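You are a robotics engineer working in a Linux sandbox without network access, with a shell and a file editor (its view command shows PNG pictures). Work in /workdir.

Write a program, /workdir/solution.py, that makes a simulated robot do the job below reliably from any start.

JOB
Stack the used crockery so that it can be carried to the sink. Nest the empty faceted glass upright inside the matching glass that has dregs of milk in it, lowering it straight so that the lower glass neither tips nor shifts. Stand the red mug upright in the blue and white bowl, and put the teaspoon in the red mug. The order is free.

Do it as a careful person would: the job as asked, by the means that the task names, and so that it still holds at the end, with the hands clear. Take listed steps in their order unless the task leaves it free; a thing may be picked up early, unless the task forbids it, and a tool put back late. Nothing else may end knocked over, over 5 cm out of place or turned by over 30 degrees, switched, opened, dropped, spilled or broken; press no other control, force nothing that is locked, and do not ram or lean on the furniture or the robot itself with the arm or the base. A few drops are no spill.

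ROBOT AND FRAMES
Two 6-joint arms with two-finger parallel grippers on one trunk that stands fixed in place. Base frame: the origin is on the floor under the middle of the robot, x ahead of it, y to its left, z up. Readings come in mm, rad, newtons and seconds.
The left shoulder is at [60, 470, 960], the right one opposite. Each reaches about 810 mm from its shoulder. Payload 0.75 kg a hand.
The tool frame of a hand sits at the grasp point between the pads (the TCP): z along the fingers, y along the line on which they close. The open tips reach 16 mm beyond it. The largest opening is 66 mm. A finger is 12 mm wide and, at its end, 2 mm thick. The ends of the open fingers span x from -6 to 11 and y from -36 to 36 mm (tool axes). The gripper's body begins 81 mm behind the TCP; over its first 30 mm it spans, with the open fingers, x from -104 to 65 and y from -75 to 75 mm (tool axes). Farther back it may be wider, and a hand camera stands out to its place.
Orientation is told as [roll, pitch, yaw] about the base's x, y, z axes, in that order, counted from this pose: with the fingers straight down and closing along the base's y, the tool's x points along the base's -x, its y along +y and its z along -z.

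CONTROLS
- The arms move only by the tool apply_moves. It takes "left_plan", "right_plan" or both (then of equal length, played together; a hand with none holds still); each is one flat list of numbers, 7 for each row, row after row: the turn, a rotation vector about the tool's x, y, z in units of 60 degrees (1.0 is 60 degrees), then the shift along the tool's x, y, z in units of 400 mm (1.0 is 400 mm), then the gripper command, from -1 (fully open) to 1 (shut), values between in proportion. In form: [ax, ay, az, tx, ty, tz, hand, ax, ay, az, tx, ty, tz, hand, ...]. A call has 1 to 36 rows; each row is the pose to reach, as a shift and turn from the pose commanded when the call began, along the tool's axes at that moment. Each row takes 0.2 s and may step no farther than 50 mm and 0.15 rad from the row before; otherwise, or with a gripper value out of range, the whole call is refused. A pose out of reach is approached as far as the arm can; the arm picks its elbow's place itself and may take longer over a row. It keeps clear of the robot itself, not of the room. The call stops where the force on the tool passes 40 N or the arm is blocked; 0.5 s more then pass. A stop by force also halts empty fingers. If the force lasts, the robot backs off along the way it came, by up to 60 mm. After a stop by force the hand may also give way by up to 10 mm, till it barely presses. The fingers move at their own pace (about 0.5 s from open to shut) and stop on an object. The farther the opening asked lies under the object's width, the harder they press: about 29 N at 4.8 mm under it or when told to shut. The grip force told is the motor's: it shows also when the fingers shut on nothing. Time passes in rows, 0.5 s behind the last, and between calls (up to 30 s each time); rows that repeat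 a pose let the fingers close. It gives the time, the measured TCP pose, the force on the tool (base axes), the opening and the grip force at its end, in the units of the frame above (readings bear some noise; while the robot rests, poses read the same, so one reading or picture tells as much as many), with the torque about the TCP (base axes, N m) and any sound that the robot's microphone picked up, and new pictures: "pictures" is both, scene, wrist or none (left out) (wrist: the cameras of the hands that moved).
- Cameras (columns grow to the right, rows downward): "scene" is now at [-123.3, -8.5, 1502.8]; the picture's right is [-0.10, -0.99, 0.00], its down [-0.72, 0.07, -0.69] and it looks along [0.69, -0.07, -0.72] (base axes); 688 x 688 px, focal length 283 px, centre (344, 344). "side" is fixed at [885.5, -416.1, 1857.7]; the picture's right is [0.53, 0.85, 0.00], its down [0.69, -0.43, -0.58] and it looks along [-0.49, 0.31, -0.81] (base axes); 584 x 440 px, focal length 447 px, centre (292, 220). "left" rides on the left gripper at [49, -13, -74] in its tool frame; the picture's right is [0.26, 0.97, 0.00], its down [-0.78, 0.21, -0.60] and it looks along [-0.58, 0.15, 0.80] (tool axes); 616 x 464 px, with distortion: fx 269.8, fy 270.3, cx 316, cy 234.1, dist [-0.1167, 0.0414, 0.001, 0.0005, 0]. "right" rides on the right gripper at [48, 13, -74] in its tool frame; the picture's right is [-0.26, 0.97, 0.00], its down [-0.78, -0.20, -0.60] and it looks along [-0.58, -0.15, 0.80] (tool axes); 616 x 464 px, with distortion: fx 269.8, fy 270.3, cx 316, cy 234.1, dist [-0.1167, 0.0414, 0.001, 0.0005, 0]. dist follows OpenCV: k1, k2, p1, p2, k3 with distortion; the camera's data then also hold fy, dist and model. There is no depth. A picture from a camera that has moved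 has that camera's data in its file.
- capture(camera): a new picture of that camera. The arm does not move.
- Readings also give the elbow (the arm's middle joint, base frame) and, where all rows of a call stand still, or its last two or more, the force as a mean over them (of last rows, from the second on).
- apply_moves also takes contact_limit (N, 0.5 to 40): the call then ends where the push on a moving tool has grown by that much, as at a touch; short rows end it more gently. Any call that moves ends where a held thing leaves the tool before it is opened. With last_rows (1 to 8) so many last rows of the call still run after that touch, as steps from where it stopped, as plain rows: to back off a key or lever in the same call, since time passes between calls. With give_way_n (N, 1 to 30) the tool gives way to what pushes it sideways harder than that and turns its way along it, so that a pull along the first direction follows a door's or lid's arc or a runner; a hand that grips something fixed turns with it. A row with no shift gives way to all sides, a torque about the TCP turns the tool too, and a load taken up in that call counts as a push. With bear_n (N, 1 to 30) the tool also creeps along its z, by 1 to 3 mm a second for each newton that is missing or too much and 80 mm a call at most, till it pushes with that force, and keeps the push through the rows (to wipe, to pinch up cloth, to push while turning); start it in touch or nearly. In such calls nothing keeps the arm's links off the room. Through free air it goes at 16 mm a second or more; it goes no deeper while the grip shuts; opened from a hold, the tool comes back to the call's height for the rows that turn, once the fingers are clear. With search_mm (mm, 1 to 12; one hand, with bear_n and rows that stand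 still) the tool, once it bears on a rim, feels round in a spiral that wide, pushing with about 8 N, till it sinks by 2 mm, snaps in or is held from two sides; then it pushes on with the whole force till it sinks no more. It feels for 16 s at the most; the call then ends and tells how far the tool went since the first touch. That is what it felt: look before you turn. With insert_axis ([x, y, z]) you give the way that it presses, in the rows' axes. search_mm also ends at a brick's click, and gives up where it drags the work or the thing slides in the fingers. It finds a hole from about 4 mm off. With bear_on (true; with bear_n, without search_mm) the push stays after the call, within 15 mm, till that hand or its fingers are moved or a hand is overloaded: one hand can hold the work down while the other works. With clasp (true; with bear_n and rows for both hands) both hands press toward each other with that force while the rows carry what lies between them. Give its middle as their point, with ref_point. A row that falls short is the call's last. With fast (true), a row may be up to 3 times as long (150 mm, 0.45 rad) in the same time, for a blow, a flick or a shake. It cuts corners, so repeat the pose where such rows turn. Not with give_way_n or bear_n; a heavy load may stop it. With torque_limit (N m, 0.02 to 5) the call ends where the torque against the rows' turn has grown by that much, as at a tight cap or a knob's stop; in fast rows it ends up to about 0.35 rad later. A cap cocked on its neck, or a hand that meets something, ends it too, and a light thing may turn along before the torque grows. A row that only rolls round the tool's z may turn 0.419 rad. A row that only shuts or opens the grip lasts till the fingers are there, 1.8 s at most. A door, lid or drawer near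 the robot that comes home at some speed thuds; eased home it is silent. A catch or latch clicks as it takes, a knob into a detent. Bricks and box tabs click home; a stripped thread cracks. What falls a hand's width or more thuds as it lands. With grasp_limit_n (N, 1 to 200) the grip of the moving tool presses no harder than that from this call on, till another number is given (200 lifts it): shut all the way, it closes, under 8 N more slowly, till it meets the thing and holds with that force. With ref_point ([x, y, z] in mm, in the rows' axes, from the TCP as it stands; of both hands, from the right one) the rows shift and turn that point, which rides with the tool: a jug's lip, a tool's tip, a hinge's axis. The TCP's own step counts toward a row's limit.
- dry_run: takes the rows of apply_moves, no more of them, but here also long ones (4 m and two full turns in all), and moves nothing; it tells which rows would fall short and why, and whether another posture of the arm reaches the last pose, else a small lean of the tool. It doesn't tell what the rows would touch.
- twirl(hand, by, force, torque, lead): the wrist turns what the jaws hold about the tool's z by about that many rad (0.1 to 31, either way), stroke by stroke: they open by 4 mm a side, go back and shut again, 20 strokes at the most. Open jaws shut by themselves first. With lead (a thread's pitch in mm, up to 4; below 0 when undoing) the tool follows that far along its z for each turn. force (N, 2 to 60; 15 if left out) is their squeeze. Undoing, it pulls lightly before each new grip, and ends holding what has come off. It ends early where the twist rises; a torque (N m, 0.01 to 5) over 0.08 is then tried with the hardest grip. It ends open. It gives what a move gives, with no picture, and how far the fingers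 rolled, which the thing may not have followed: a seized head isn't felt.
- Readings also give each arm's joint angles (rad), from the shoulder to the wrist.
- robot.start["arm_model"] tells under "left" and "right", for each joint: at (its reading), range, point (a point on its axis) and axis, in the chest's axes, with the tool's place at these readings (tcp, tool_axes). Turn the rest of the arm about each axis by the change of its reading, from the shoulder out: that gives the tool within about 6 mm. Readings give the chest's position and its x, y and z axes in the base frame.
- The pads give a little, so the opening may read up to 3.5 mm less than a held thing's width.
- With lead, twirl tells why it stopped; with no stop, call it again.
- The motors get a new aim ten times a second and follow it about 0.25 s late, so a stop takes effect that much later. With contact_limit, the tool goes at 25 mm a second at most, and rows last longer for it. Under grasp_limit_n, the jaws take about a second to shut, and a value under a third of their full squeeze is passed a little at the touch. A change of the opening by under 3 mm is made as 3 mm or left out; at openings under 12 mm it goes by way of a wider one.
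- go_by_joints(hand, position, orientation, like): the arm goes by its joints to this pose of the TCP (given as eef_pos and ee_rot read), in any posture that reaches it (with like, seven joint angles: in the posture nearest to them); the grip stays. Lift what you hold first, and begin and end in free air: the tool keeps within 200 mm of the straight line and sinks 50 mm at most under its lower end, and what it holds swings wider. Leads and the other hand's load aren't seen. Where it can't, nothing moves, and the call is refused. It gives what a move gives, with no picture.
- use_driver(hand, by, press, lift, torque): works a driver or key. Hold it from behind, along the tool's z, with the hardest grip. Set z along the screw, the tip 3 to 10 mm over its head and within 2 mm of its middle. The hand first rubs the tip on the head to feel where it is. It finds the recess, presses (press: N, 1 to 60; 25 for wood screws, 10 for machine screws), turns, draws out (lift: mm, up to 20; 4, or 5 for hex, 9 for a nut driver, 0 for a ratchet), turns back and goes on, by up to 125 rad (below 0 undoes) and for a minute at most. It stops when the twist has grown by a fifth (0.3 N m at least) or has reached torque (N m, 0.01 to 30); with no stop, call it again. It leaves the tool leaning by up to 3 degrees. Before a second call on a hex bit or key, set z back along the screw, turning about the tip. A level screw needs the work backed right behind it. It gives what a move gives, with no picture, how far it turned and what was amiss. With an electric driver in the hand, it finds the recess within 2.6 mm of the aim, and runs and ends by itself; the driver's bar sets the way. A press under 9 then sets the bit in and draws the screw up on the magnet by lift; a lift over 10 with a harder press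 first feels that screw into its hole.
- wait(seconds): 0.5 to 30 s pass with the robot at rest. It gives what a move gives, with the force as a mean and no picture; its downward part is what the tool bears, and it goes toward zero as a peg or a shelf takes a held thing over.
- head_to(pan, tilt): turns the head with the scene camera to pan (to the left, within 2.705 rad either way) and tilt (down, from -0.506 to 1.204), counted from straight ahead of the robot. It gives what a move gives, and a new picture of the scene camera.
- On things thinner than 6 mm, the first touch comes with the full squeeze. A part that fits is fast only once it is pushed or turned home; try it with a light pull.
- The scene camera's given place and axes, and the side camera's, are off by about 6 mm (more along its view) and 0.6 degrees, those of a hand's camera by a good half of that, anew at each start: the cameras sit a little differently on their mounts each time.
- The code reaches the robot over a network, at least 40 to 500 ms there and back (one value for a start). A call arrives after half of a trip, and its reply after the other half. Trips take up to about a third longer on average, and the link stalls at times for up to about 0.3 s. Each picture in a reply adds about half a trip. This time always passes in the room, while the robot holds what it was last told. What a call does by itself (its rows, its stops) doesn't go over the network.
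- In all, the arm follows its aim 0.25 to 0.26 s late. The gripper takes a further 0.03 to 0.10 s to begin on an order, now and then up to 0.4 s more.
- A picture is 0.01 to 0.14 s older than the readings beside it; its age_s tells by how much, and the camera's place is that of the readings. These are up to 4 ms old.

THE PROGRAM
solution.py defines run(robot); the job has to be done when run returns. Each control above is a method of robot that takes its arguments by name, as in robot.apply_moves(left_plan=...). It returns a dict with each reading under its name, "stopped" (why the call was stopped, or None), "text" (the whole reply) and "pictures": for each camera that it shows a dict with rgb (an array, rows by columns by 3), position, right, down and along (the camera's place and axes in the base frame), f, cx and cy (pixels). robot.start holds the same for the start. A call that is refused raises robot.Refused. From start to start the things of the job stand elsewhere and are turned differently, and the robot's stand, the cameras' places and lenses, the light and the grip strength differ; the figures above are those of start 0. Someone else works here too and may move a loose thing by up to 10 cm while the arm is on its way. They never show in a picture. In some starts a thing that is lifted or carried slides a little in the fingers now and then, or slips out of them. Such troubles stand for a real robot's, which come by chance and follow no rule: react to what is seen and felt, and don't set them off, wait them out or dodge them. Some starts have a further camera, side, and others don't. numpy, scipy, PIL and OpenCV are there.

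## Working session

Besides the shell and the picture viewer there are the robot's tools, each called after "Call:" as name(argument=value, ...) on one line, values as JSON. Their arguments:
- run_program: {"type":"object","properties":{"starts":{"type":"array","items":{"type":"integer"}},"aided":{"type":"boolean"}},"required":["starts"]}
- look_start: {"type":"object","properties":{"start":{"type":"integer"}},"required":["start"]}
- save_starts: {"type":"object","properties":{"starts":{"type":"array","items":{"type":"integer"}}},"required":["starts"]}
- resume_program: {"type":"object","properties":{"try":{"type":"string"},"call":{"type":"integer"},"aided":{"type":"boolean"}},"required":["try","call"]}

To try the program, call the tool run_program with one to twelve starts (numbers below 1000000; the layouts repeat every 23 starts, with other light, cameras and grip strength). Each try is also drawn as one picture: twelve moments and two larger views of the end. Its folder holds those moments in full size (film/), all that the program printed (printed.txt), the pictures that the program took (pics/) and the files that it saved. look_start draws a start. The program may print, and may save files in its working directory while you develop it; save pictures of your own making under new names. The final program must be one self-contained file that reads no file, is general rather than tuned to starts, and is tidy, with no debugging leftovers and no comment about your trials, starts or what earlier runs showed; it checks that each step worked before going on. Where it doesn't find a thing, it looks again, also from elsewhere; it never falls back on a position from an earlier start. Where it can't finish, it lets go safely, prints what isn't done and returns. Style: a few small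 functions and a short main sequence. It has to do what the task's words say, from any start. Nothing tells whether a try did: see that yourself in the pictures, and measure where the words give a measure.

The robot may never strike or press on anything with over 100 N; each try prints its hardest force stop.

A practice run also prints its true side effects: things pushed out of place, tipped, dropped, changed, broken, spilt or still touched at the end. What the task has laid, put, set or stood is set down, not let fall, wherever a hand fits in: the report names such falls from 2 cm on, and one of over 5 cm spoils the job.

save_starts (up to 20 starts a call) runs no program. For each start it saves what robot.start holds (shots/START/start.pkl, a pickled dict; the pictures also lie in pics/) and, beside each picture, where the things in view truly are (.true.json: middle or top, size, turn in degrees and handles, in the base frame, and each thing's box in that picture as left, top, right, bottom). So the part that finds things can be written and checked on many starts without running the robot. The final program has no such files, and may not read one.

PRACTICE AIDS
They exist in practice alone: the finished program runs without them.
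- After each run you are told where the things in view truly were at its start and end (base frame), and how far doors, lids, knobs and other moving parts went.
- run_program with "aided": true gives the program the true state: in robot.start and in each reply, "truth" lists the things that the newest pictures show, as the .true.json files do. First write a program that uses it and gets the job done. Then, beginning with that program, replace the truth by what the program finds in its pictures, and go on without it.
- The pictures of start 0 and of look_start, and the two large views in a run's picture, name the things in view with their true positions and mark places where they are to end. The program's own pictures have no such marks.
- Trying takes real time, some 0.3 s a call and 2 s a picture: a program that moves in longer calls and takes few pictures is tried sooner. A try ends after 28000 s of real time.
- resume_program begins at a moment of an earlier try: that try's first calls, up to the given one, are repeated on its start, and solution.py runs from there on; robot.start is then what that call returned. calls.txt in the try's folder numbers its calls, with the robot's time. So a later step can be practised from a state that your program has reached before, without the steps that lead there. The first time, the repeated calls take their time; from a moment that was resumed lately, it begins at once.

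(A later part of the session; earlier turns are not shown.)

```bash
cd /workdir && ls && wc -l src/*.py core.py && cat build.sh && cat dev_solution.py
```

```text
__pycache__
ba.py
build.sh
core.py
crops.py
dev.py
dev_solution.py
harness.py
kin.py
lm.py
lv.py
mont.py
pics
runs
shots
solution.py
src
start0
t1.py
t10.py
t11.py
t12.py
t13.py
t14.py
t15.py
t16.py
t17.py
t18.py
t19.py
t2.py
t20.py
t21.py
t22.py
t23.py
t24.py
t25.py
t3.py
t4.py
t5.py
t6.py
t7.py
t8.py
t9.py
tab.py
v
vis.py
  118 src/a_geom.py
  183 src/b_view.py
  148 src/c_find.py
  158 src/d_things.py
  172 src/e_hand.py
   51 src/f_plan.py
  225 src/g_job.py
 1055 core.py
 2110 total
#!/bin/bash
cd /workdir; cat src/[a-z]_*.py > core.py
import sys; sys.path.insert(0,'/workdir')
import harness, core
run = harness.wrap(core.run)
```

```bash
cd /workdir && cat src/a_geom.py src/b_view.py src/c_find.py
```

```text
"""Stack the used crockery: glass into glass, mug into bowl, teaspoon into mug.

The head camera finds the things roughly. Each hand then works by its own camera, whose true
pose it gets from the grain of the counter, because the arms' readings are some degrees off.
Lengths are in mm, angles in rad, and poses are 4x4 matrices in the base frame.
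"""
import itertools
from dataclasses import dataclass

import cv2
import numpy as np
from scipy.optimize import least_squares
from scipy.spatial.transform import Rotation

COUNTER = 920.0
UP = np.array([0.0, 0.0, 1.0])
DEG = np.pi / 180


class Trouble(Exception):
    """A step did not work out."""


# ---------------------------------------------------------------- geometry

def pose(position=(0, 0, 0), turn=(0, 0, 0)):
    """Pose from a position and a rotation vector."""
    T = np.eye(4)
    T[:3, :3] = cv2.Rodrigues(np.array(turn, float))[0]
    T[:3, 3] = position
    return T


def turn_x(angle):
    return pose(turn=(angle, 0, 0))


def turn_y(angle):
    return pose(turn=(0, angle, 0))


def turn_z(angle):
    return pose(turn=(0, 0, angle))


def turn_of(T):
    return Rotation.from_matrix(T[:3, :3]).as_rotvec()


def carry(T, points):
    return np.asarray(points) @ T[:3, :3].T + T[:3, 3]


def nudged(T, change):
    """T shifted by change[:3] and turned about its own origin by change[3:] (base axes)."""
    out = pose(turn=change[3:]) @ T
    out[:3, 3] = T[:3, 3] + change[:3]
    return out


def raised(T, height):
    return pose(UP * height) @ T


def difference(T, base):
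    """The change that nudges base to T."""
    return np.r_[T[:3, 3] - base[:3, 3], turn_of(T @ inv(base))]


def heading(vector):
    return np.arctan2(vector[1], vector[0])


def spokes(count):
    angles = np.arange(count) * 2 * np.pi / count
    return np.stack([np.cos(angles), np.sin(angles), 0 * angles], -1)


def level_grid(middle, half, height, step):
    """Points of a level square or rectangle; rows run along x and columns along y."""
    x, y = (m + np.arange(-h, h + step / 2, step) for m, h in zip(middle, np.ones(2) * half))
    return np.stack(np.broadcast_arrays(x[:, None], y, height), -1)


inv, norm = np.linalg.inv, np.linalg.norm
FINGERS_DOWN = turn_y(np.pi)


# ---------------------------------------------------------------- arm

UPPER_ARM, FOREARM, WRIST_TO_TCP, ELBOW_OFFSET = 305.9, 300.0, 200.0, 0.1974
JOINT_LOW = np.array([-2.0, -1.2, 0.42, -2.9, 0.2, -2.95])
JOINT_HIGH = np.array([2.0, 1.15, 2.75, 2.9, 2.12, 2.95])


def shoulder(side):
    return np.array([60.0, 470.0 if side == "left" else -470.0, 960.0])


def forward(side, joints):
    """Tool pose at six joint angles, counted as on the right arm."""
    pan, lift, elbow, roll, pitch, spin = joints
    return (pose(shoulder(side)) @ turn_z(pan) @ turn_y(lift + ELBOW_OFFSET) @ pose(UP * UPPER_ARM)
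            @ turn_y(elbow - ELBOW_OFFSET) @ pose(UP * FOREARM)
            @ turn_z(roll) @ turn_y(pitch) @ turn_z(spin) @ pose(UP * WRIST_TO_TCP))


def inverse(side, T):
    """Joint angles for a tool pose; beyond its reach the arm comes out straight."""
    wrist = carry(T, -UP * WRIST_TO_TCP) - shoulder(side)
    cosine = (wrist @ wrist - UPPER_ARM ** 2 - FOREARM ** 2) / (2 * UPPER_ARM * FOREARM)
    bend = np.arccos(np.clip(cosine, -1, 1))
    lift = (np.arctan2(norm(wrist[:2]), wrist[2])
            - np.arctan2(FOREARM * np.sin(bend), UPPER_ARM + FOREARM * np.cos(bend)))
    M = (turn_z(heading(wrist)) @ turn_y(lift + bend)).T @ T
    return np.array([heading(wrist), lift - ELBOW_OFFSET, bend + ELBOW_OFFSET,
                     np.arctan2(M[1, 2], M[0, 2]), np.arccos(np.clip(M[2, 2], -1, 1)),
                     np.arctan2(M[2, 1], -M[2, 0])])


# ---------------------------------------------------------------- pictures

GREY = (1 / 3, 1 / 3, 1 / 3)


class View:
    """A picture, as logarithms of its colours with nan where it is masked, and its camera."""

    def __init__(self, picture):
        self.tone = np.log(picture["rgb"].astype(np.float32) + 10)
        self.focal = np.array([picture["f"], picture.get("fy", picture["f"])])
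        self.centre = np.array([picture["cx"], picture["cy"]]) - 0.5
        self.dist = picture.get("dist", np.zeros(5))
        self.camera = pose(picture["position"])
        axes = np.array([picture["right"], picture["down"], picture["along"]]).T
        self.camera[:3, :3] = Rotation.from_matrix(axes).as_matrix()

    def pixels(self, points):
        x, y, z = np.moveaxis(carry(inv(self.camera), points).astype(np.float32), -1, 0)
        x, y = x / np.maximum(z, 1), y / np.maximum(z, 1)
        k1, k2, p1, p2, k3 = self.dist
        r2 = np.minimum(x * x + y * y, 4)
        gain = 1 + r2 * (k1 + r2 * (k2 + r2 * k3)) + 2 * (p1 * y + p2 * x)
        return np.stack([x * gain + p2 * r2, y * gain + p1 * r2], -1) * self.focal + self.centre

    def sample(self, points, mix=GREY):
        """This mix of the colours, or these columns of mixes, where the points appear."""
        pixels = self.pixels(points).astype(np.float32)
        flat = np.resize(pixels, (pixels.size // 2000 + 1, 1000, 2))
        values = cv2.remap(self.tone, flat, None, cv2.INTER_LINEAR, borderValue=(np.nan,) * 3)
        return values.reshape(-1, 3)[:pixels.size // 2].reshape(pixels.shape[:-1] + (3,)) @ np.float32(mix)

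    def pixel_size(self, point):
        return norm(point - self.camera[:3, 3]) / self.focal[0]

    def hide(self, points):
        """Mask what lies within the outline of these points."""
        cv2.fillConvexPoly(self.tone, cv2.convexHull(self.pixels(points).astype(np.int32)), (np.nan,) * 3)


def finger_points(gap, slack=0.0, step=6.0):
    """Corners of cuts through both fingers in the tool frame: (finger, cut, corner, xyz)."""
    back = np.arange(-slack, 72, step)
    cuts = [[(3.5 + edge * (5 + flare * b + slack), gap / 2 + thick * b + out, 16 - b)
             for flare, thick, out in ((0.36, 0.08, -slack), (0.2, 0.5, 2 + slack))
             for edge in (-1, 1)] for b in back]
    return np.array([cuts, np.multiply(cuts, (1, -1, 1))])


def hand_view(picture, tool, mount, gap):
    """A hand camera's view with the tool at this pose, and the fingers masked."""
    view = View(picture)
    view.camera = tool @ mount
    for finger in finger_points(gap, slack=1.5):
        for near, far in zip(finger, finger[1:]):
            view.hide(carry(tool, np.r_[near, far]))
    return view


def calibrate_mount(pictures, mount):
    """The camera's true pose on the hand, from the outline of the wide open fingertips."""
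    corners = np.array([(-11.9, 36.5, -12.4), (-1.5, 33.2, 16), (8.8, 33.2, 16), (9, 34.5, 16),
                        (12.2, 46.6, -5.2)])
    edges = [(corners[0], corners[1], (-1, -1, 0)), (corners[1], corners[2], (0, -1, 0)),
             (corners[3], corners[4], (1, 0, 0))]
    outline = np.array([[(a + (b - a) * t + np.multiply(out, s)) * (1, side, 1)
                         for a, b, out in edges for t in np.linspace(0.1, 0.9, 8) for side in (1, -1)]
                        for s in (-0.6, 0.6)])
    views = [View(picture) for picture in pictures]
    for view in views:
        view.camera = mount
    best = np.zeros(3)
    for step, count in ((1.0, 11), (0.25, 5)):
        shifts = best + step * np.array(list(itertools.product(range(-count, count + 1), repeat=3)))
        score = 0
        for view in views:
            inside, outside = view.sample(outline[:, None] - shifts[:, None], np.eye(3))
            score = score + np.minimum(np.nan_to_num(norm(outside - inside, axis=-1)), 0.4).mean(1)
        best = shifts[np.argmax(score)]
    return pose(best) @ mount


def grain(view, points):
    """The counter's fine grain at a grid of points, and where it can be seen."""
    grey = view.sample(points)
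    seen = cv2.erode(np.isfinite(grey).astype(np.uint8), np.ones((7, 7)))
    grey = np.nan_to_num(grey, nan=4.5)
    detail = cv2.GaussianBlur(grey, (0, 0), 0.8) - cv2.GaussianBlur(grey, (0, 0), 3.0)
    return np.clip(detail, -0.08, 0.08), seen


def match_grain(a, b, edge, reach, patch=11):
    """Spots of the counter that both views show, as rays in the frames of their cameras."""
    middle = (a.camera[:3, 3] + b.camera[:3, 3]) / 2
    step = max(a.camera[2, 3] - COUNTER, b.camera[2, 3] - COUNTER) / a.focal[0]
    points = level_grid(middle, 320 * step, COUNTER, step)
    (first, first_seen), (second, second_seen) = grain(a, points), grain(b, points)
    usable = cv2.erode(first_seen & second_seen & (points[..., 0] > edge + 10), np.ones((2 * patch + 1,) * 2))
    wide = patch + int(reach / step)
    pairs = []
    for i, j in itertools.product(range(wide, len(points) - wide, 16), repeat=2):
        if not usable[i, j]:
            continue
        fit = cv2.matchTemplate(second[i - wide:i + wide + 1, j - wide:j + wide + 1],
                                first[i - patch:i + patch + 1, j - patch:j + patch + 1],
                                cv2.TM_CCOEFF_NORMED)
        u, v = np.unravel_index(fit.argmax(), fit.shape)
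        if fit[u, v] > 0.45 and 0 < min(u, v) and max(u, v) < len(fit) - 1:
            shift = np.array([u + peak_offset(*fit[u - 1:u + 2, v]), v + peak_offset(*fit[u, v - 1:v + 2])])
            pairs.append((points[i, j], points[i, j] + np.r_[shift - wide + patch, 0] * step))
    if len(pairs) < 15:
        return None
    pairs = np.array(pairs)
    _, good = cv2.findHomography(pairs[:, 0, :2].copy(), pairs[:, 1, :2].copy(), cv2.RANSAC, 0.7 * step)
    if good is None or good.sum() < 15:
        return None
    pairs = pairs[good.ravel() > 0][::good.sum() // 80 + 1]
    return carry(inv(a.camera), pairs[:, 0]), carry(inv(b.camera), pairs[:, 1])


def peak_offset(before, peak, after):
    return 0.5 * (before - after) / np.minimum(before - 2 * peak + after, -1e-6)


class Survey:
    """An arm's true geometry: the errors of its joints and of its camera's seat are fitted so
    that its pictures agree on the level counter."""

    DOUBT = np.repeat([1.5 * DEG, 2.5 * DEG, 1.5, 0.5 * DEG], 3)

    def __init__(self, side, mount, edge):
        self.side, self.mount, self.edge = side, mount, edge
        self.errors = np.zeros(12)
        self.views, self.readings, self.matches = [], [], {}

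    def tool(self, joints):
        """The true tool pose at these joint readings."""
        return forward(self.side, joints + self.errors[:6]) @ pose(*self.errors[6:].reshape(2, 3))

    def joints(self, tool):
        """The joint readings at this true tool pose."""
        return inverse(self.side, tool @ inv(pose(*self.errors[6:].reshape(2, 3)))) - self.errors[:6]

    def add(self, view, joints):
        """Take in a view and tie it to some earlier ones, as far as they fit."""
        apart = [norm(difference(view.camera, old.camera) * (1, 1, 1, 30, 30, 30)) for old in self.views]
        order = [i for i in np.argsort(apart) if 25 < apart[i] < 300]
        new = len(self.views)
        self.views.append(view)
        self.readings.append(joints)
        for reach in (16, 4) if order else ():
            for old in order[:2] + order[2:][len(order) // 3:][:1]:
                rays = match_grain(self.views[old], view, self.edge, reach)
                if rays is not None:
                    self.matches[old, new] = rays
            self.adjust()
        while self.matches:
            strains = [np.sqrt(np.mean(off ** 2)) for off in self.misfits(self.errors)[2:]]
            if max(strains) < 1.2:
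                break
            del self.matches[list(self.matches)[np.argmax(strains)]]
            self.adjust()

    def misfits(self, errors):
        """How unlikely these errors are in themselves, and how many pixels each match is off."""
        self.errors, parts = errors, []
        tools = [self.tool(joints) for joints in self.readings]
        for view, tool in zip(self.views, tools):
            view.camera = tool @ self.mount
        for (i, j), (rays, seen) in self.matches.items():
            a, b = self.views[i], self.views[j]
            rays = rays @ a.camera[:3, :3].T
            spots = carry(inv(b.camera), a.camera[:3, 3] + rays * (COUNTER - a.camera[2, 3]) / rays[:, 2:])
            parts.append(((spots[:, :2] / spots[:, 2:] - seen[:, :2] / seen[:, 2:]) * b.focal).ravel())
        shift = (tools[0] - forward(self.side, self.readings[0]))[:3, 3]
        return [errors / self.DOUBT, shift / 4] + parts

    def adjust(self):
        fit = least_squares(lambda share: np.concatenate(self.misfits(share * self.DOUBT)),
                            self.errors / self.DOUBT, max_nfev=5)
        self.misfits(fit.x * self.DOUBT)


# ---------------------------------------------------------------- finding things

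@dataclass(frozen=True)
class Ring:
    """A circle that shows on a vessel, so deep under the rim: a dark line of some width, or
    else the end of something white."""
    radius: float
    mix: tuple
    clear: float
    line: float = 0.0
    depth: float = 0.0

    def contrast(self, view, rims, rays, offsets=0.0):
        """How the circle stands out along these rays, with 1 for clearly and nan for hidden."""
        outward = (rims[..., :3, :3] @ rays[..., None])[..., 0]
        points = rims[..., :3, 3] - self.depth * rims[..., :3, 2] + (self.radius + offsets) * outward
        width = max(self.line or 1.2, (1.6 if self.line else 1.2) * view.pixel_size(points.reshape(-1, 3).mean(0)))
        inner, on, outer = view.sample(np.array([points + s * width * outward for s in (-1, 0, 1)]), self.mix)
        return (np.minimum(inner, outer) - on if self.line else inner - outer) / self.clear

    def score(self, view, rims):
        """The share of the circle that stands out, for each of these poses of the rim."""
        total = seen = 0
        for spoke in spokes(36):
            contrast = self.contrast(view, rims, spoke)
            total, seen = total + np.nan_to_num(np.clip(contrast, -0.3, 1)), seen + np.isfinite(contrast)
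        return total / np.maximum(seen, 18)

    def trace(self, view, rim, reach):
        """Spots within reach of the circle at which it stands out, and how many were looked for."""
        rays, offsets = spokes(90), np.linspace(-reach, reach, 33)
        contrast = cv2.GaussianBlur(self.contrast(view, rim, rays[:, None], offsets[:, None]), (9, 1), 0)
        seen, peak = np.isfinite(contrast).all(1), np.nan_to_num(contrast).argmax(1)
        found = seen & (np.nan_to_num(contrast).max(1) > 0.4) & (peak > 0) & (peak < 32)
        return carry(rim, rays * (self.radius + offsets[peak, None]) - UP * self.depth)[found], seen.sum()

    def misses(self, view, rim, spots):
        """By how much the lines of sight to these spots miss the circle."""
        back = pose(UP * self.depth) @ inv(rim)
        eye = carry(back, view.camera[:3, 3])
        lines = carry(back, spots) - eye
        return norm(eye - lines * eye[2] / lines[:, 2:], axis=1) - self.radius


def fit_rim(view, rings, rim, doubt):
    """The pose near rim at which the rings fit best, given how far each of its six parts may
    be off, and the share of the first ring's visible part that agrees with it."""
    noise, share = max(1.0, view.pixel_size(rim[:3, 3])), np.zeros(6)

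    def moved(share):
        return rim @ pose(*(share * doubt).reshape(2, 3))

    for reach in (4, 2.5, 2):
        traces = [ring.trace(view, moved(share), reach * noise) for ring in rings]

        def misfit(share):
            return np.concatenate([ring.misses(view, moved(share), spots) / noise
                                   for ring, (spots, _) in zip(rings, traces)] + [2 * share])

        share = least_squares(misfit, share, loss="soft_l1").x
    spots, looked_for = traces[0]
    return moved(share), (abs(rings[0].misses(view, moved(share), spots)) < 1.5 * noise).sum() / max(looked_for, 30)


def poses_at(points):
    poses = np.tile(np.eye(4), points.shape[:-1] + (1, 1))
    poses[..., :3, 3] = points
    return poses


def scattered(doubt, spread, count=3000):
    """Small changes of a pose, from none up to so many times the doubt in its six parts."""
    changes = np.random.default_rng(0).normal(size=(count, 6)) * doubt * np.linspace(0, spread, count)[:, None]
    poses = poses_at(changes[:, :3])
    poses[:, :3, :3] = Rotation.from_rotvec(changes[:, 3:]).as_matrix()
    return poses


GLASS_RIM = Ring(40.4, GREY, 0.2, line=3.0)
GLASS_FLOOR = Ring(27.3, GREY, 0.15, line=2.0, depth=80)
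MILK = Ring(27.0, GREY, 0.5)
MUG_RIM = Ring(38.1, (0, 0.5, 0.5), 0.5)
BOWL_RIM = Ring(73.0, (1, 0, 0), 0.5)
RED, BLUE = (1.7, -0.85, -0.85), (-10, 0, 10)
MILK_LEVEL = COUNTER + 17


def peaks(score, poses, apart, count=12):
    """The poses at the highest local peaks of a map of scores."""
    tops = score >= cv2.dilate(score, np.ones((2 * apart + 1,) * 2))
    return list(poses[tops][np.argsort(-score[tops])[:count]])


def spoon_edges():
    """Points on the outlines of the spoon's handle and of its bowl, each with its way outward."""
    x, turn = np.r_[-69, -68.3, -66.5, np.linspace(-63, 19, 13)], np.linspace(2.7, 0, 16)
    half = np.interp(x, (-69, -68.3, -66.5, -63, -50, 10), (0, 2, 3.6, 4.3, 4.1, 2.2))
    x, half = np.array([x, 47 + 23 * np.cos(turn)]), np.array([half, 14.3 * np.sin(turn)])
    points = np.stack([x, half, np.interp(x, (-70, -50, 15, 30, 70), (2.5, 3.5, 13, 10, 9))], -1)
    out = np.cross(UP, np.gradient(points, axis=1))
    out /= norm(out, axis=-1, keepdims=True)
    return [np.concatenate([part, part * (1, -1, 1)], 1) for part in (points, out)]


def spoon_sharpness(view, poses):
    """How much of the outlines of the handle and of the bowl shows, for each pose of the spoon."""
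    points, out = spoon_edges()
    width = max(0.7, view.pixel_size(poses[0, :3, 3]))
    inside, outside = (view.sample((points + side * width * out) @ poses[:, None, :3, :3].swapaxes(2, 3)
                                   + poses[:, None, None, :3, 3], np.eye(3)) for side in (-1, 1))
    return np.nan_to_num(np.minimum(norm(outside - inside, axis=-1) / 0.3, 1), nan=0.5).mean(-1)


def oddness(view, points, step):
    """From 0 to 1, how unlike the counter round it each point of a level grid looks."""
    colours = view.sample(points, np.array([GREY, (-3, 3, 0), (0, 2, -2)]).T)
    seen = np.isfinite(colours).all(-1)
    colours = np.nan_to_num(colours - np.ma.median(np.ma.masked_invalid(colours), 1, keepdims=True).filled(0))
    around = cv2.medianBlur(np.clip(128 + 80 * colours, 0, 255).astype(np.uint8), int(25 / step) * 2 + 1)
    odd = norm(cv2.GaussianBlur(colours, (0, 0), 1.2 / step) - (around - 127.5) / 80, axis=-1)
    return np.where(seen, np.clip(odd / np.median(odd[seen]) / 3 - 0.4, 0, 1), 0.15).astype(np.float32)


def match_spoon(view, middle, reach):
    """Poses round a point at which something like a handle and a bowl lies, the likeliest first."""
    step, half = max(1.5, 0.6 * view.pixel_size(middle)), 100
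    points = level_grid(middle, np.add(reach, half), COUNTER, step)
    odd, size, eye = oddness(view, points, step), int(half / step), view.camera[:3, 3] - middle
    turns, scores = np.array([turn_z(angle * DEG) for angle in range(0, 360, 5)]), []
    for turn in turns:
        score = 1
        for edge, out, depths in zip(*spoon_edges(), ((-2.5, -2), (-9, -5, -2))):
            kernel = np.zeros((2 * size + 1,) * 2, np.float32)
            for offset, weight in [(depth, 1 / len(depths)) for depth in depths] + [(5, -0.5), (7, -0.5)]:
                spots = eye + (carry(turn, edge + offset * out) - eye) * eye[2] / (eye[2] - edge[:, 2:])
                np.add.at(kernel, tuple(np.clip(np.rint(spots[:, :2].T / step).astype(int), -size, size) + size), weight)
            score = score * np.maximum(cv2.filter2D(odd, -1, kernel), 0)[size:-size, size:-size]
        scores.append(score)
    return peaks(np.max(scores, 0), poses_at(points[size:-size, size:-size]) @ turns[np.argmax(scores, 0)], int(40 / step))


def find_edge(view):
    """Where the counter begins: its front is lighter than the cupboard under it."""
    points = level_grid((350, 0), (200, 300), COUNTER - 38, 3)
    rows = np.ma.median(np.ma.masked_invalid(view.sample(points, (0, 0.5, 0.5))), 1)
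    return points[(rows[2:] - rows[:-2]).argmax() + 1, 0, 0]
```

```bash
cd /workdir && cat src/d_things.py src/e_hand.py
```

```text
# ---------------------------------------------------------------- the things

STANDING = np.array([5, 5, 1e-3, 1e-5, 1e-5, 1e-5])
LOOSE = np.array([4, 4, 3, 4 * DEG, 4 * DEG, 1e-5])
PINCHED = np.array([2, 0.6, 3, 1.5 * DEG, 3 * DEG, 1 * DEG])


@dataclass(eq=False)
class Vessel:
    """A round piece of crockery. Its pose is that of the middle of its rim, with x toward a
    handle; its levels are the rim's heights on the counter and in the vessel that it goes into."""
    name: str
    rings: tuple
    levels: tuple
    tint: tuple = None
    milk: bool = False
    handle: bool = False
    pose: np.ndarray = None
    gaps, wrist, depth, leeway = (1.0, 12.0), (0, 0, 0), 11, (-8, 14)

    def __post_init__(self):
        self.ring, self.height = self.rings[0], self.levels[0]

    def outline(self):
        rays = spokes(16)
        body = np.r_[rays * (self.ring.radius + 3), rays * self.ring.radius - UP * self.height]
        return np.r_[body, [(78, 0, -15), (78, 0, -60)]] if self.handle else body

    def is_raised(self, rim):
        return rim[2, 3] > COUNTER + self.height + 7

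    def looks_right(self, view, rim):
        """Whether the vessel with this rim has the colour, or the milk or none, that it should."""
        if self.tint is not None:
            wall = [spokes(36) * (self.ring.radius + 1 - 0.1 * depth) - UP * depth for depth in (0, 3, 10, 25)]
            return (view.sample(carry(rim, wall), self.tint) > 1).any(0).mean() > 0.15 or self.ring.score(view, rim) > 0.9
        pool = level_grid(rim[:2, 3], 4 * max(1, view.pixel_size(rim[:3, 3])), MILK_LEVEL, 1.5)
        milk = MILK.score(view, poses_at(pool)).max() > 0.45
        return np.isfinite(view.sample(pool)).any() and milk == (self.milk or self.is_raised(rim))

    def candidates(self, view, middle, reach):
        """Poses round a point at which the view shows such a vessel, the likeliest first."""
        step = max(1.5, 0.7 * view.pixel_size(middle))
        rims = poses_at(level_grid(middle, reach, middle[2], step))
        score = self.ring.score(view, rims)
        if self.milk:
            score += cv2.dilate(MILK.score(view, raised(rims, MILK_LEVEL - middle[2])), np.ones((7, 7)))
        return [rim for rim in peaks(score, rims, int(30 / step)) if self.looks_right(view, rim)]

    def measure(self, view, near):
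        """The exact pose close to this one, or None if the view does not show the vessel there."""
        for level in sorted(self.levels, key=lambda level: abs(COUNTER + level - near[2, 3])):
            if (rim := self.measure_at(view, near, level)) is not None:
                return rim
        return None

    def measure_at(self, view, near, level):
        sight, loose = (near - view.camera)[:3, 3], level > self.height
        middles = [near[:3, 3] + sight * (COUNTER + level + rise - near[2, 3]) / sight[2]
                   for rise in ((0, 4, 8) if loose else (0,))]
        rims = np.concatenate([poses_at(level_grid(at, 12, at[2], 1)).reshape(-1, 4, 4) for at in middles])
        rim = rims[self.ring.score(view, rims).argmax()] @ turn_z(heading(near[:, 0]))
        rim, agreement = fit_rim(view, [self.ring], rim, LOOSE if loose else STANDING)
        return rim if agreement > 0.6 and self.is_raised(rim) == loose else None

    def measure_held(self, view, tool, hold):
        """The vessel's pose in the hand, which was this hold before; None if it is not there."""
        for spread in (2.5, 0.7):
            holds = scattered(PINCHED, spread) @ hold
            hold = holds[sum(ring.score(view, tool @ holds) for ring in self.rings).argmax()]
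        rim, agreement = fit_rim(view, self.rings, tool @ hold, LOOSE)
        return inv(tool) @ rim if agreement > 0.6 else None

    def turned(self, views, rim):
        """The rim's pose, turned so that its x points to where the views show a handle."""
        if not self.handle:
            return rim
        bow = np.array([(50, 0, -15), (60, 0, -16), (68, 0, -23), (72, 0, -35), (70, 0, -50), (60, 0, -66)])
        turns = [rim @ turn_z(angle) for angle in np.arange(0, 360, 4) * DEG]
        points = np.array([[carry(T, bow + (0, aside, 0)) for T in turns] for aside in (0, 13, -13)])
        score = 0
        for view in views:
            on, left, right = np.clip(np.nan_to_num(view.sample(points, self.tint)) - 0.6, 0, 0.6)
            score = score + np.maximum(on - np.maximum(left, right), 0).mean(1)
        return turns[score.argmax()]

    def grasps(self, side):
        """Ways to pinch the wall at the rim, as (cost, tool pose in the vessel's frame). A glass
        has to be held so that the camera sees its floor."""
        for azimuth, facing, tilt in itertools.product(range(-165, 181, 15), (1, -1), range(-40, 41, 10)):
            averted = (facing > 0) == (side == "left")
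            if abs(azimuth) > 50 if self.handle else 20 * averted <= tilt <= 30:
                yield (((tilt - 5) / (30 if self.handle else 20)) ** 2 + 0.5 * (tilt < 0) + 0.3 * averted,
                       turn_z(azimuth * DEG) @ pose((self.ring.radius, 0, -9)) @ turn_z(facing * np.pi / 2)
                       @ FINGERS_DOWN @ turn_y(tilt * DEG) @ pose((-3.5, 0, -9)))

    def seats(self, target):
        """Poses at rest in the target."""
        seat = pose((-4 * self.handle, 0, COUNTER + self.levels[1]))
        return [pose((*target.pose[:2, 3], 0)) @ turn_z(angle) @ seat for angle in np.arange(0, 360, 15) * DEG]

    def is_in(self, view, target):
        """Whether the view shows the vessel upright in the target."""
        rim = self.measure_at(view, self.seats(target)[0], self.levels[1])
        if rim is None or rim[2, 2] < np.cos(9 * DEG):
            return False
        self.pose = self.turned([view], rim)
        return True


@dataclass(eq=False)
class Spoon:
    """The teaspoon. Its pose is that of the counter under its middle, with x toward its bowl."""
    pose: np.ndarray = None
    name, height = "teaspoon", 0.0
    gaps, wrist, depth, leeway = (3.0, 14.0), (-150, 0, 0), 3, (-8, 30)

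    def outline(self):
        return np.array([(x, y * half, z) for x, half in ((-72, 6), (-25, 6), (20, 10), (47, 16), (72, 6))
                         for y in (-1, 1) for z in (0, 14)])

    def candidates(self, view, middle, reach):
        return match_spoon(view, middle, reach)

    def measure(self, view, near):
        for spread in (2.5, 0.5):
            poses = near @ scattered((4, 2, 0, 0, 0, 2 * DEG), spread)
            near = poses[spoon_sharpness(view, poses).sum(1).argmax()]
        return near if spoon_sharpness(view, near[None]).min() > 0.66 else None

    def measure_held(self, view, tool, hold):
        return hold

    def turned(self, views, T):
        return T

    def grasps(self, side):
        """Ways to pinch the handle by its edges; fingers that lean toward the bowl suit the mug best."""
        for facing, lean in itertools.product((0, np.pi), range(-50, 46, 5)):
            tilt = lean * DEG * (1 if facing else -1)
            yield (((lean - 25) / 30) ** 2 + 0.3 * (facing > 0),
                   pose((-48, 0, 5 * abs(np.sin(tilt)) - 3)) @ turn_z(facing) @ FINGERS_DOWN @ turn_y(tilt)
                   @ pose((-3.5, 0, -16)))

    def seats(self, target):
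        """Steep poses with the tip on the mug's floor, as far from its middle as the fingers are."""
        return [pose(target.pose[:3, 3]) @ turn_z(angle * DEG) @ pose((52 * np.cos(pitch * DEG), 0, -86))
                @ turn_y(pitch * DEG) @ pose((-70, 0, -9)) for pitch in (75, 66) for angle in range(0, 360, 15)]

    def is_in(self, view, target):
        """Whether the view shows a handle that runs up the mug's white wall."""
        turns = np.array([target.pose @ turn_z(angle * DEG) for angle in range(0, 360, 2)])
        points = [[carry(T, [(radius, aside, 0) for radius in range(25, 37, 2)]) for T in turns] for aside in (0, 7, -7)]
        on, left, right = view.sample(points)
        self.strength = np.nan_to_num(np.maximum(np.minimum(left, right) - on, on - np.maximum(left, right))).clip(0, 0.4).mean(1).max()
        return self.strength > 0.15


# ---------------------------------------------------------------- hands

WIDE_OPEN, AJAR = 66.0, 28.0
CLEAR_OF_ALL = COUNTER + 160
SAG = np.array([0.0, 0.014, -0.002, 0.0, 0.003, 0.0])
SLACK = np.array([0.002, 0.015, 0.006, 0.0025, 0.0035, 0.003])


class Hand:
    """One arm. Its moves take true poses and allow for the slack that friction gives the joints."""

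    def __init__(self, robot, side, edge):
        self.robot, self.side, self.reply = robot, side, robot.start
        self.aim, self.opening, self.sag = self.read, WIDE_OPEN, SAG
        self.load = self.hold = None
        self.open_pictures = [robot.start["pictures"][side]]
        self.told_mount = inv(self.read) @ View(self.open_pictures[0]).camera
        self.survey = Survey(side, self.told_mount, edge)

    @property
    def read(self):
        T = pose(self.reply[self.side + "_eef_pos"])
        T[:3, :3] = Rotation.from_euler("xyz", self.reply[self.side + "_ee_rot"]).as_matrix()
        return T @ FINGERS_DOWN

    @property
    def joints(self):
        return inverse(self.side, self.read)

    @property
    def tool(self):
        return self.survey.tool(self.joints)

    @property
    def gap(self):
        return self.reply[self.side + "_finger_gap"]

    def room(self, T):
        """How far the tightest joint stays from the end of its working range at this pose."""
        joints = self.survey.joints(T)
        return min((joints - JOINT_LOW).min(), (JOINT_HIGH - joints).min())

    def within_reach(self, T):
        """The pose, drawn level toward the shoulder as far as the arm's length asks for."""
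        wrist = carry(T, -UP * WRIST_TO_TCP) - shoulder(self.side)
        excess = max(0, 1 - np.sqrt(max(594 ** 2 - wrist[2] ** 2, 0)) / norm(wrist[:2]))
        return pose(-excess * wrist * (1, 1, 0)) @ T

    def send(self, aims):
        """Command these poses in turn, and check that the arm was not stopped and kept its load."""
        path = [self.aim]
        for aim in aims:
            start, change = path[-1], difference(aim, path[-1])
            count = int(max(norm(change[:3]) / 45, norm(change[3:]) / 0.145)) + 1
            path += [nudged(start, change * (i + 1) / count) for i in range(count)]
        for first in range(1, len(path), 36):
            rows = inv(self.aim) @ np.array(path[first:first + 36])
            plan = [np.r_[turn_of(row) / (60 * DEG), row[:3, 3] / 400, 1 - 2 * self.opening / WIDE_OPEN]
                    for row in rows]
            self.reply = self.robot.apply_moves(**{self.side + "_plan": np.ravel(plan).tolist()})
            self.aim = self.read if self.reply["stopped"] else self.aim @ rows[-1]
            if self.load and not self.load.gaps[0] < self.gap < self.load.gaps[1]:
                lost, self.load, self.sag = self.load, None, SAG
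                lost.pose = pose((*(self.tool @ self.hold)[:2, 3], COUNTER + lost.height))
                raise Trouble(f"the {lost.name} is not between the fingers")
            if self.reply["stopped"]:
                raise Trouble(f"the {self.side} arm {self.reply['stopped']}")

    def follow(self, path):
        """Go through these joint readings, aiming each joint ahead by as much as it will trail."""
        start = last = self.joints
        lag, aims = last - inverse(self.side, self.aim), []
        for joints in path:
            weight = np.array([0, 0.015 * joints[1], 0, 0, 0, 0])
            lag = np.clip(lag - 20 * (joints - last), self.sag - SLACK, self.sag + SLACK + 2 * weight)
            aims += [forward(self.side, q - lag) for q in ([joints] if aims else [last, joints])]
            last = joints
        self.send(aims + aims[-1:])
        self.sag = self.sag + 0.7 * (abs(last - start) > 0.002) * np.clip(self.joints - last, -0.02, 0.02)

    def lifted(self, T, floor):
        """The pose, raised till the fingertips and the load are no lower than this floor."""
        return self.within_reach(raised(T, max(0, floor - self.lowest(T))))

    def lowest(self, T):
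        points = carry(self.hold, self.load.outline()) if self.load else [(0, 0, 16)]
        return carry(T, points)[:, 2].min()

    def swing(self, target):
        """Move with all joints turning evenly, and never lower than at the lower end."""
        target = self.within_reach(target)
        start, end = self.joints, self.survey.joints(target)
        floor = min(self.lowest(self.tool), self.lowest(target))
        count = int(max(abs(end - start).sum() / 0.14, norm((target - self.tool)[:3, 3]) / 25)) + 1
        self.follow([self.survey.joints(self.lifted(self.survey.tool(joints), floor))
                     for joints in np.linspace(start, end, count + 1)[1:]])

    def slide(self, target, step=12.0):
        """Move in a straight line, by so many mm a row."""
        start = self.tool
        change = difference(target, start)
        count = int(max(norm(change[:3]) / step, norm(change[3:]) / 0.05)) + 1
        self.follow([self.survey.joints(nudged(start, change * (i + 1) / count)) for i in range(count)])

    def settle(self, target):
        """Slide to a pose in free air, and correct what is left over."""
        for _ in range(3):
            self.slide(target)
            if norm(difference(target, self.tool) * (1, 1, 0.5, 80, 80, 40)) < 1.3:
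                break

    def lower(self, target):
        """Go straight down toward a pose in ever shorter moves, till the hand is borne and stays
        behind; gives the height over that pose at which it ends."""
        self.slide(raised(self.tool, -6), 3)
        lag = self.joints - inverse(self.side, self.aim)
        height = left = (self.tool - target)[2, 3]
        while height > 0 and left < height + 3.5:
            heights = np.linspace(height, height := max(height - np.clip(height / 5, 3, 8), 0), 3)
            self.send([forward(self.side, self.survey.joints(raised(target, h)) - lag) for h in heights[[1, 2, 2]]])
            left = (self.tool - target)[2, 3]
        return left

    def grip(self, opening):
        self.opening = opening
        self.send([self.aim] * 3)

    def let_go(self):
        self.load, self.sag = None, SAG
        self.grip(AJAR)

    def look(self):
        """Take a picture: empty, the hand learns from it where it is, else how it holds its load."""
        picture = self.robot.capture(camera=self.side)["pictures"][self.side]
        if self.opening == WIDE_OPEN and len(self.open_pictures) < 4:
            self.open_pictures.append(picture)
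            self.survey.mount = calibrate_mount(self.open_pictures, self.told_mount)
        view = hand_view(picture, self.tool, self.survey.mount, self.gap)
        if self.load is None:
            self.survey.add(view, self.joints)
        else:
            if (hold := self.load.measure_held(view, self.tool, self.hold)) is None:
                raise Trouble(f"the {self.load.name} does not show in the hand")
            self.hold = hold
            view.hide(carry(self.tool @ hold, self.load.outline()))
        return view

    def lookout(self, point, distance, spin=0.0):
        """The steepest pose within easy reach from which the fingers point at this point."""
        outward = pose(point) @ turn_z(heading(point - shoulder(self.side)))
        poses = [outward @ FINGERS_DOWN @ turn_y(-tilt * DEG) @ turn_z(spin) @ pose(-UP * distance)
                 for tilt in range(0, 56, 5)]
        return self.lifted(max(poses, key=lambda T: min(self.room(T), 0.15)), CLEAR_OF_ALL)

    def park(self):
        home = pose(shoulder(self.side) + (230, 0, 210)) @ FINGERS_DOWN
        if norm(difference(home, self.tool) * (1, 1, 1, 200, 200, 200)) > 50:
            self.swing(home)

    def calibrate(self):
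        """Look at the counter from several poses till the pictures fit together."""
        for ahead, aside, distance, spin in ((90, 90, 230, 0), (120, 110, 190, 0.3), (130, 90, 190, -0.6),
                                             (150, 150, 200, 0), (160, 200, 180, 0.5), (120, 180, 220, 0)):
            y = shoulder(self.side)[1]
            self.swing(self.lookout(np.array([self.survey.edge + ahead, y - np.sign(y) * aside, COUNTER]),
                                    distance, spin))
            self.look()
            if len(self.survey.matches) > 1:
                return
        raise Trouble(f"the {self.side} camera cannot make out the counter")
```

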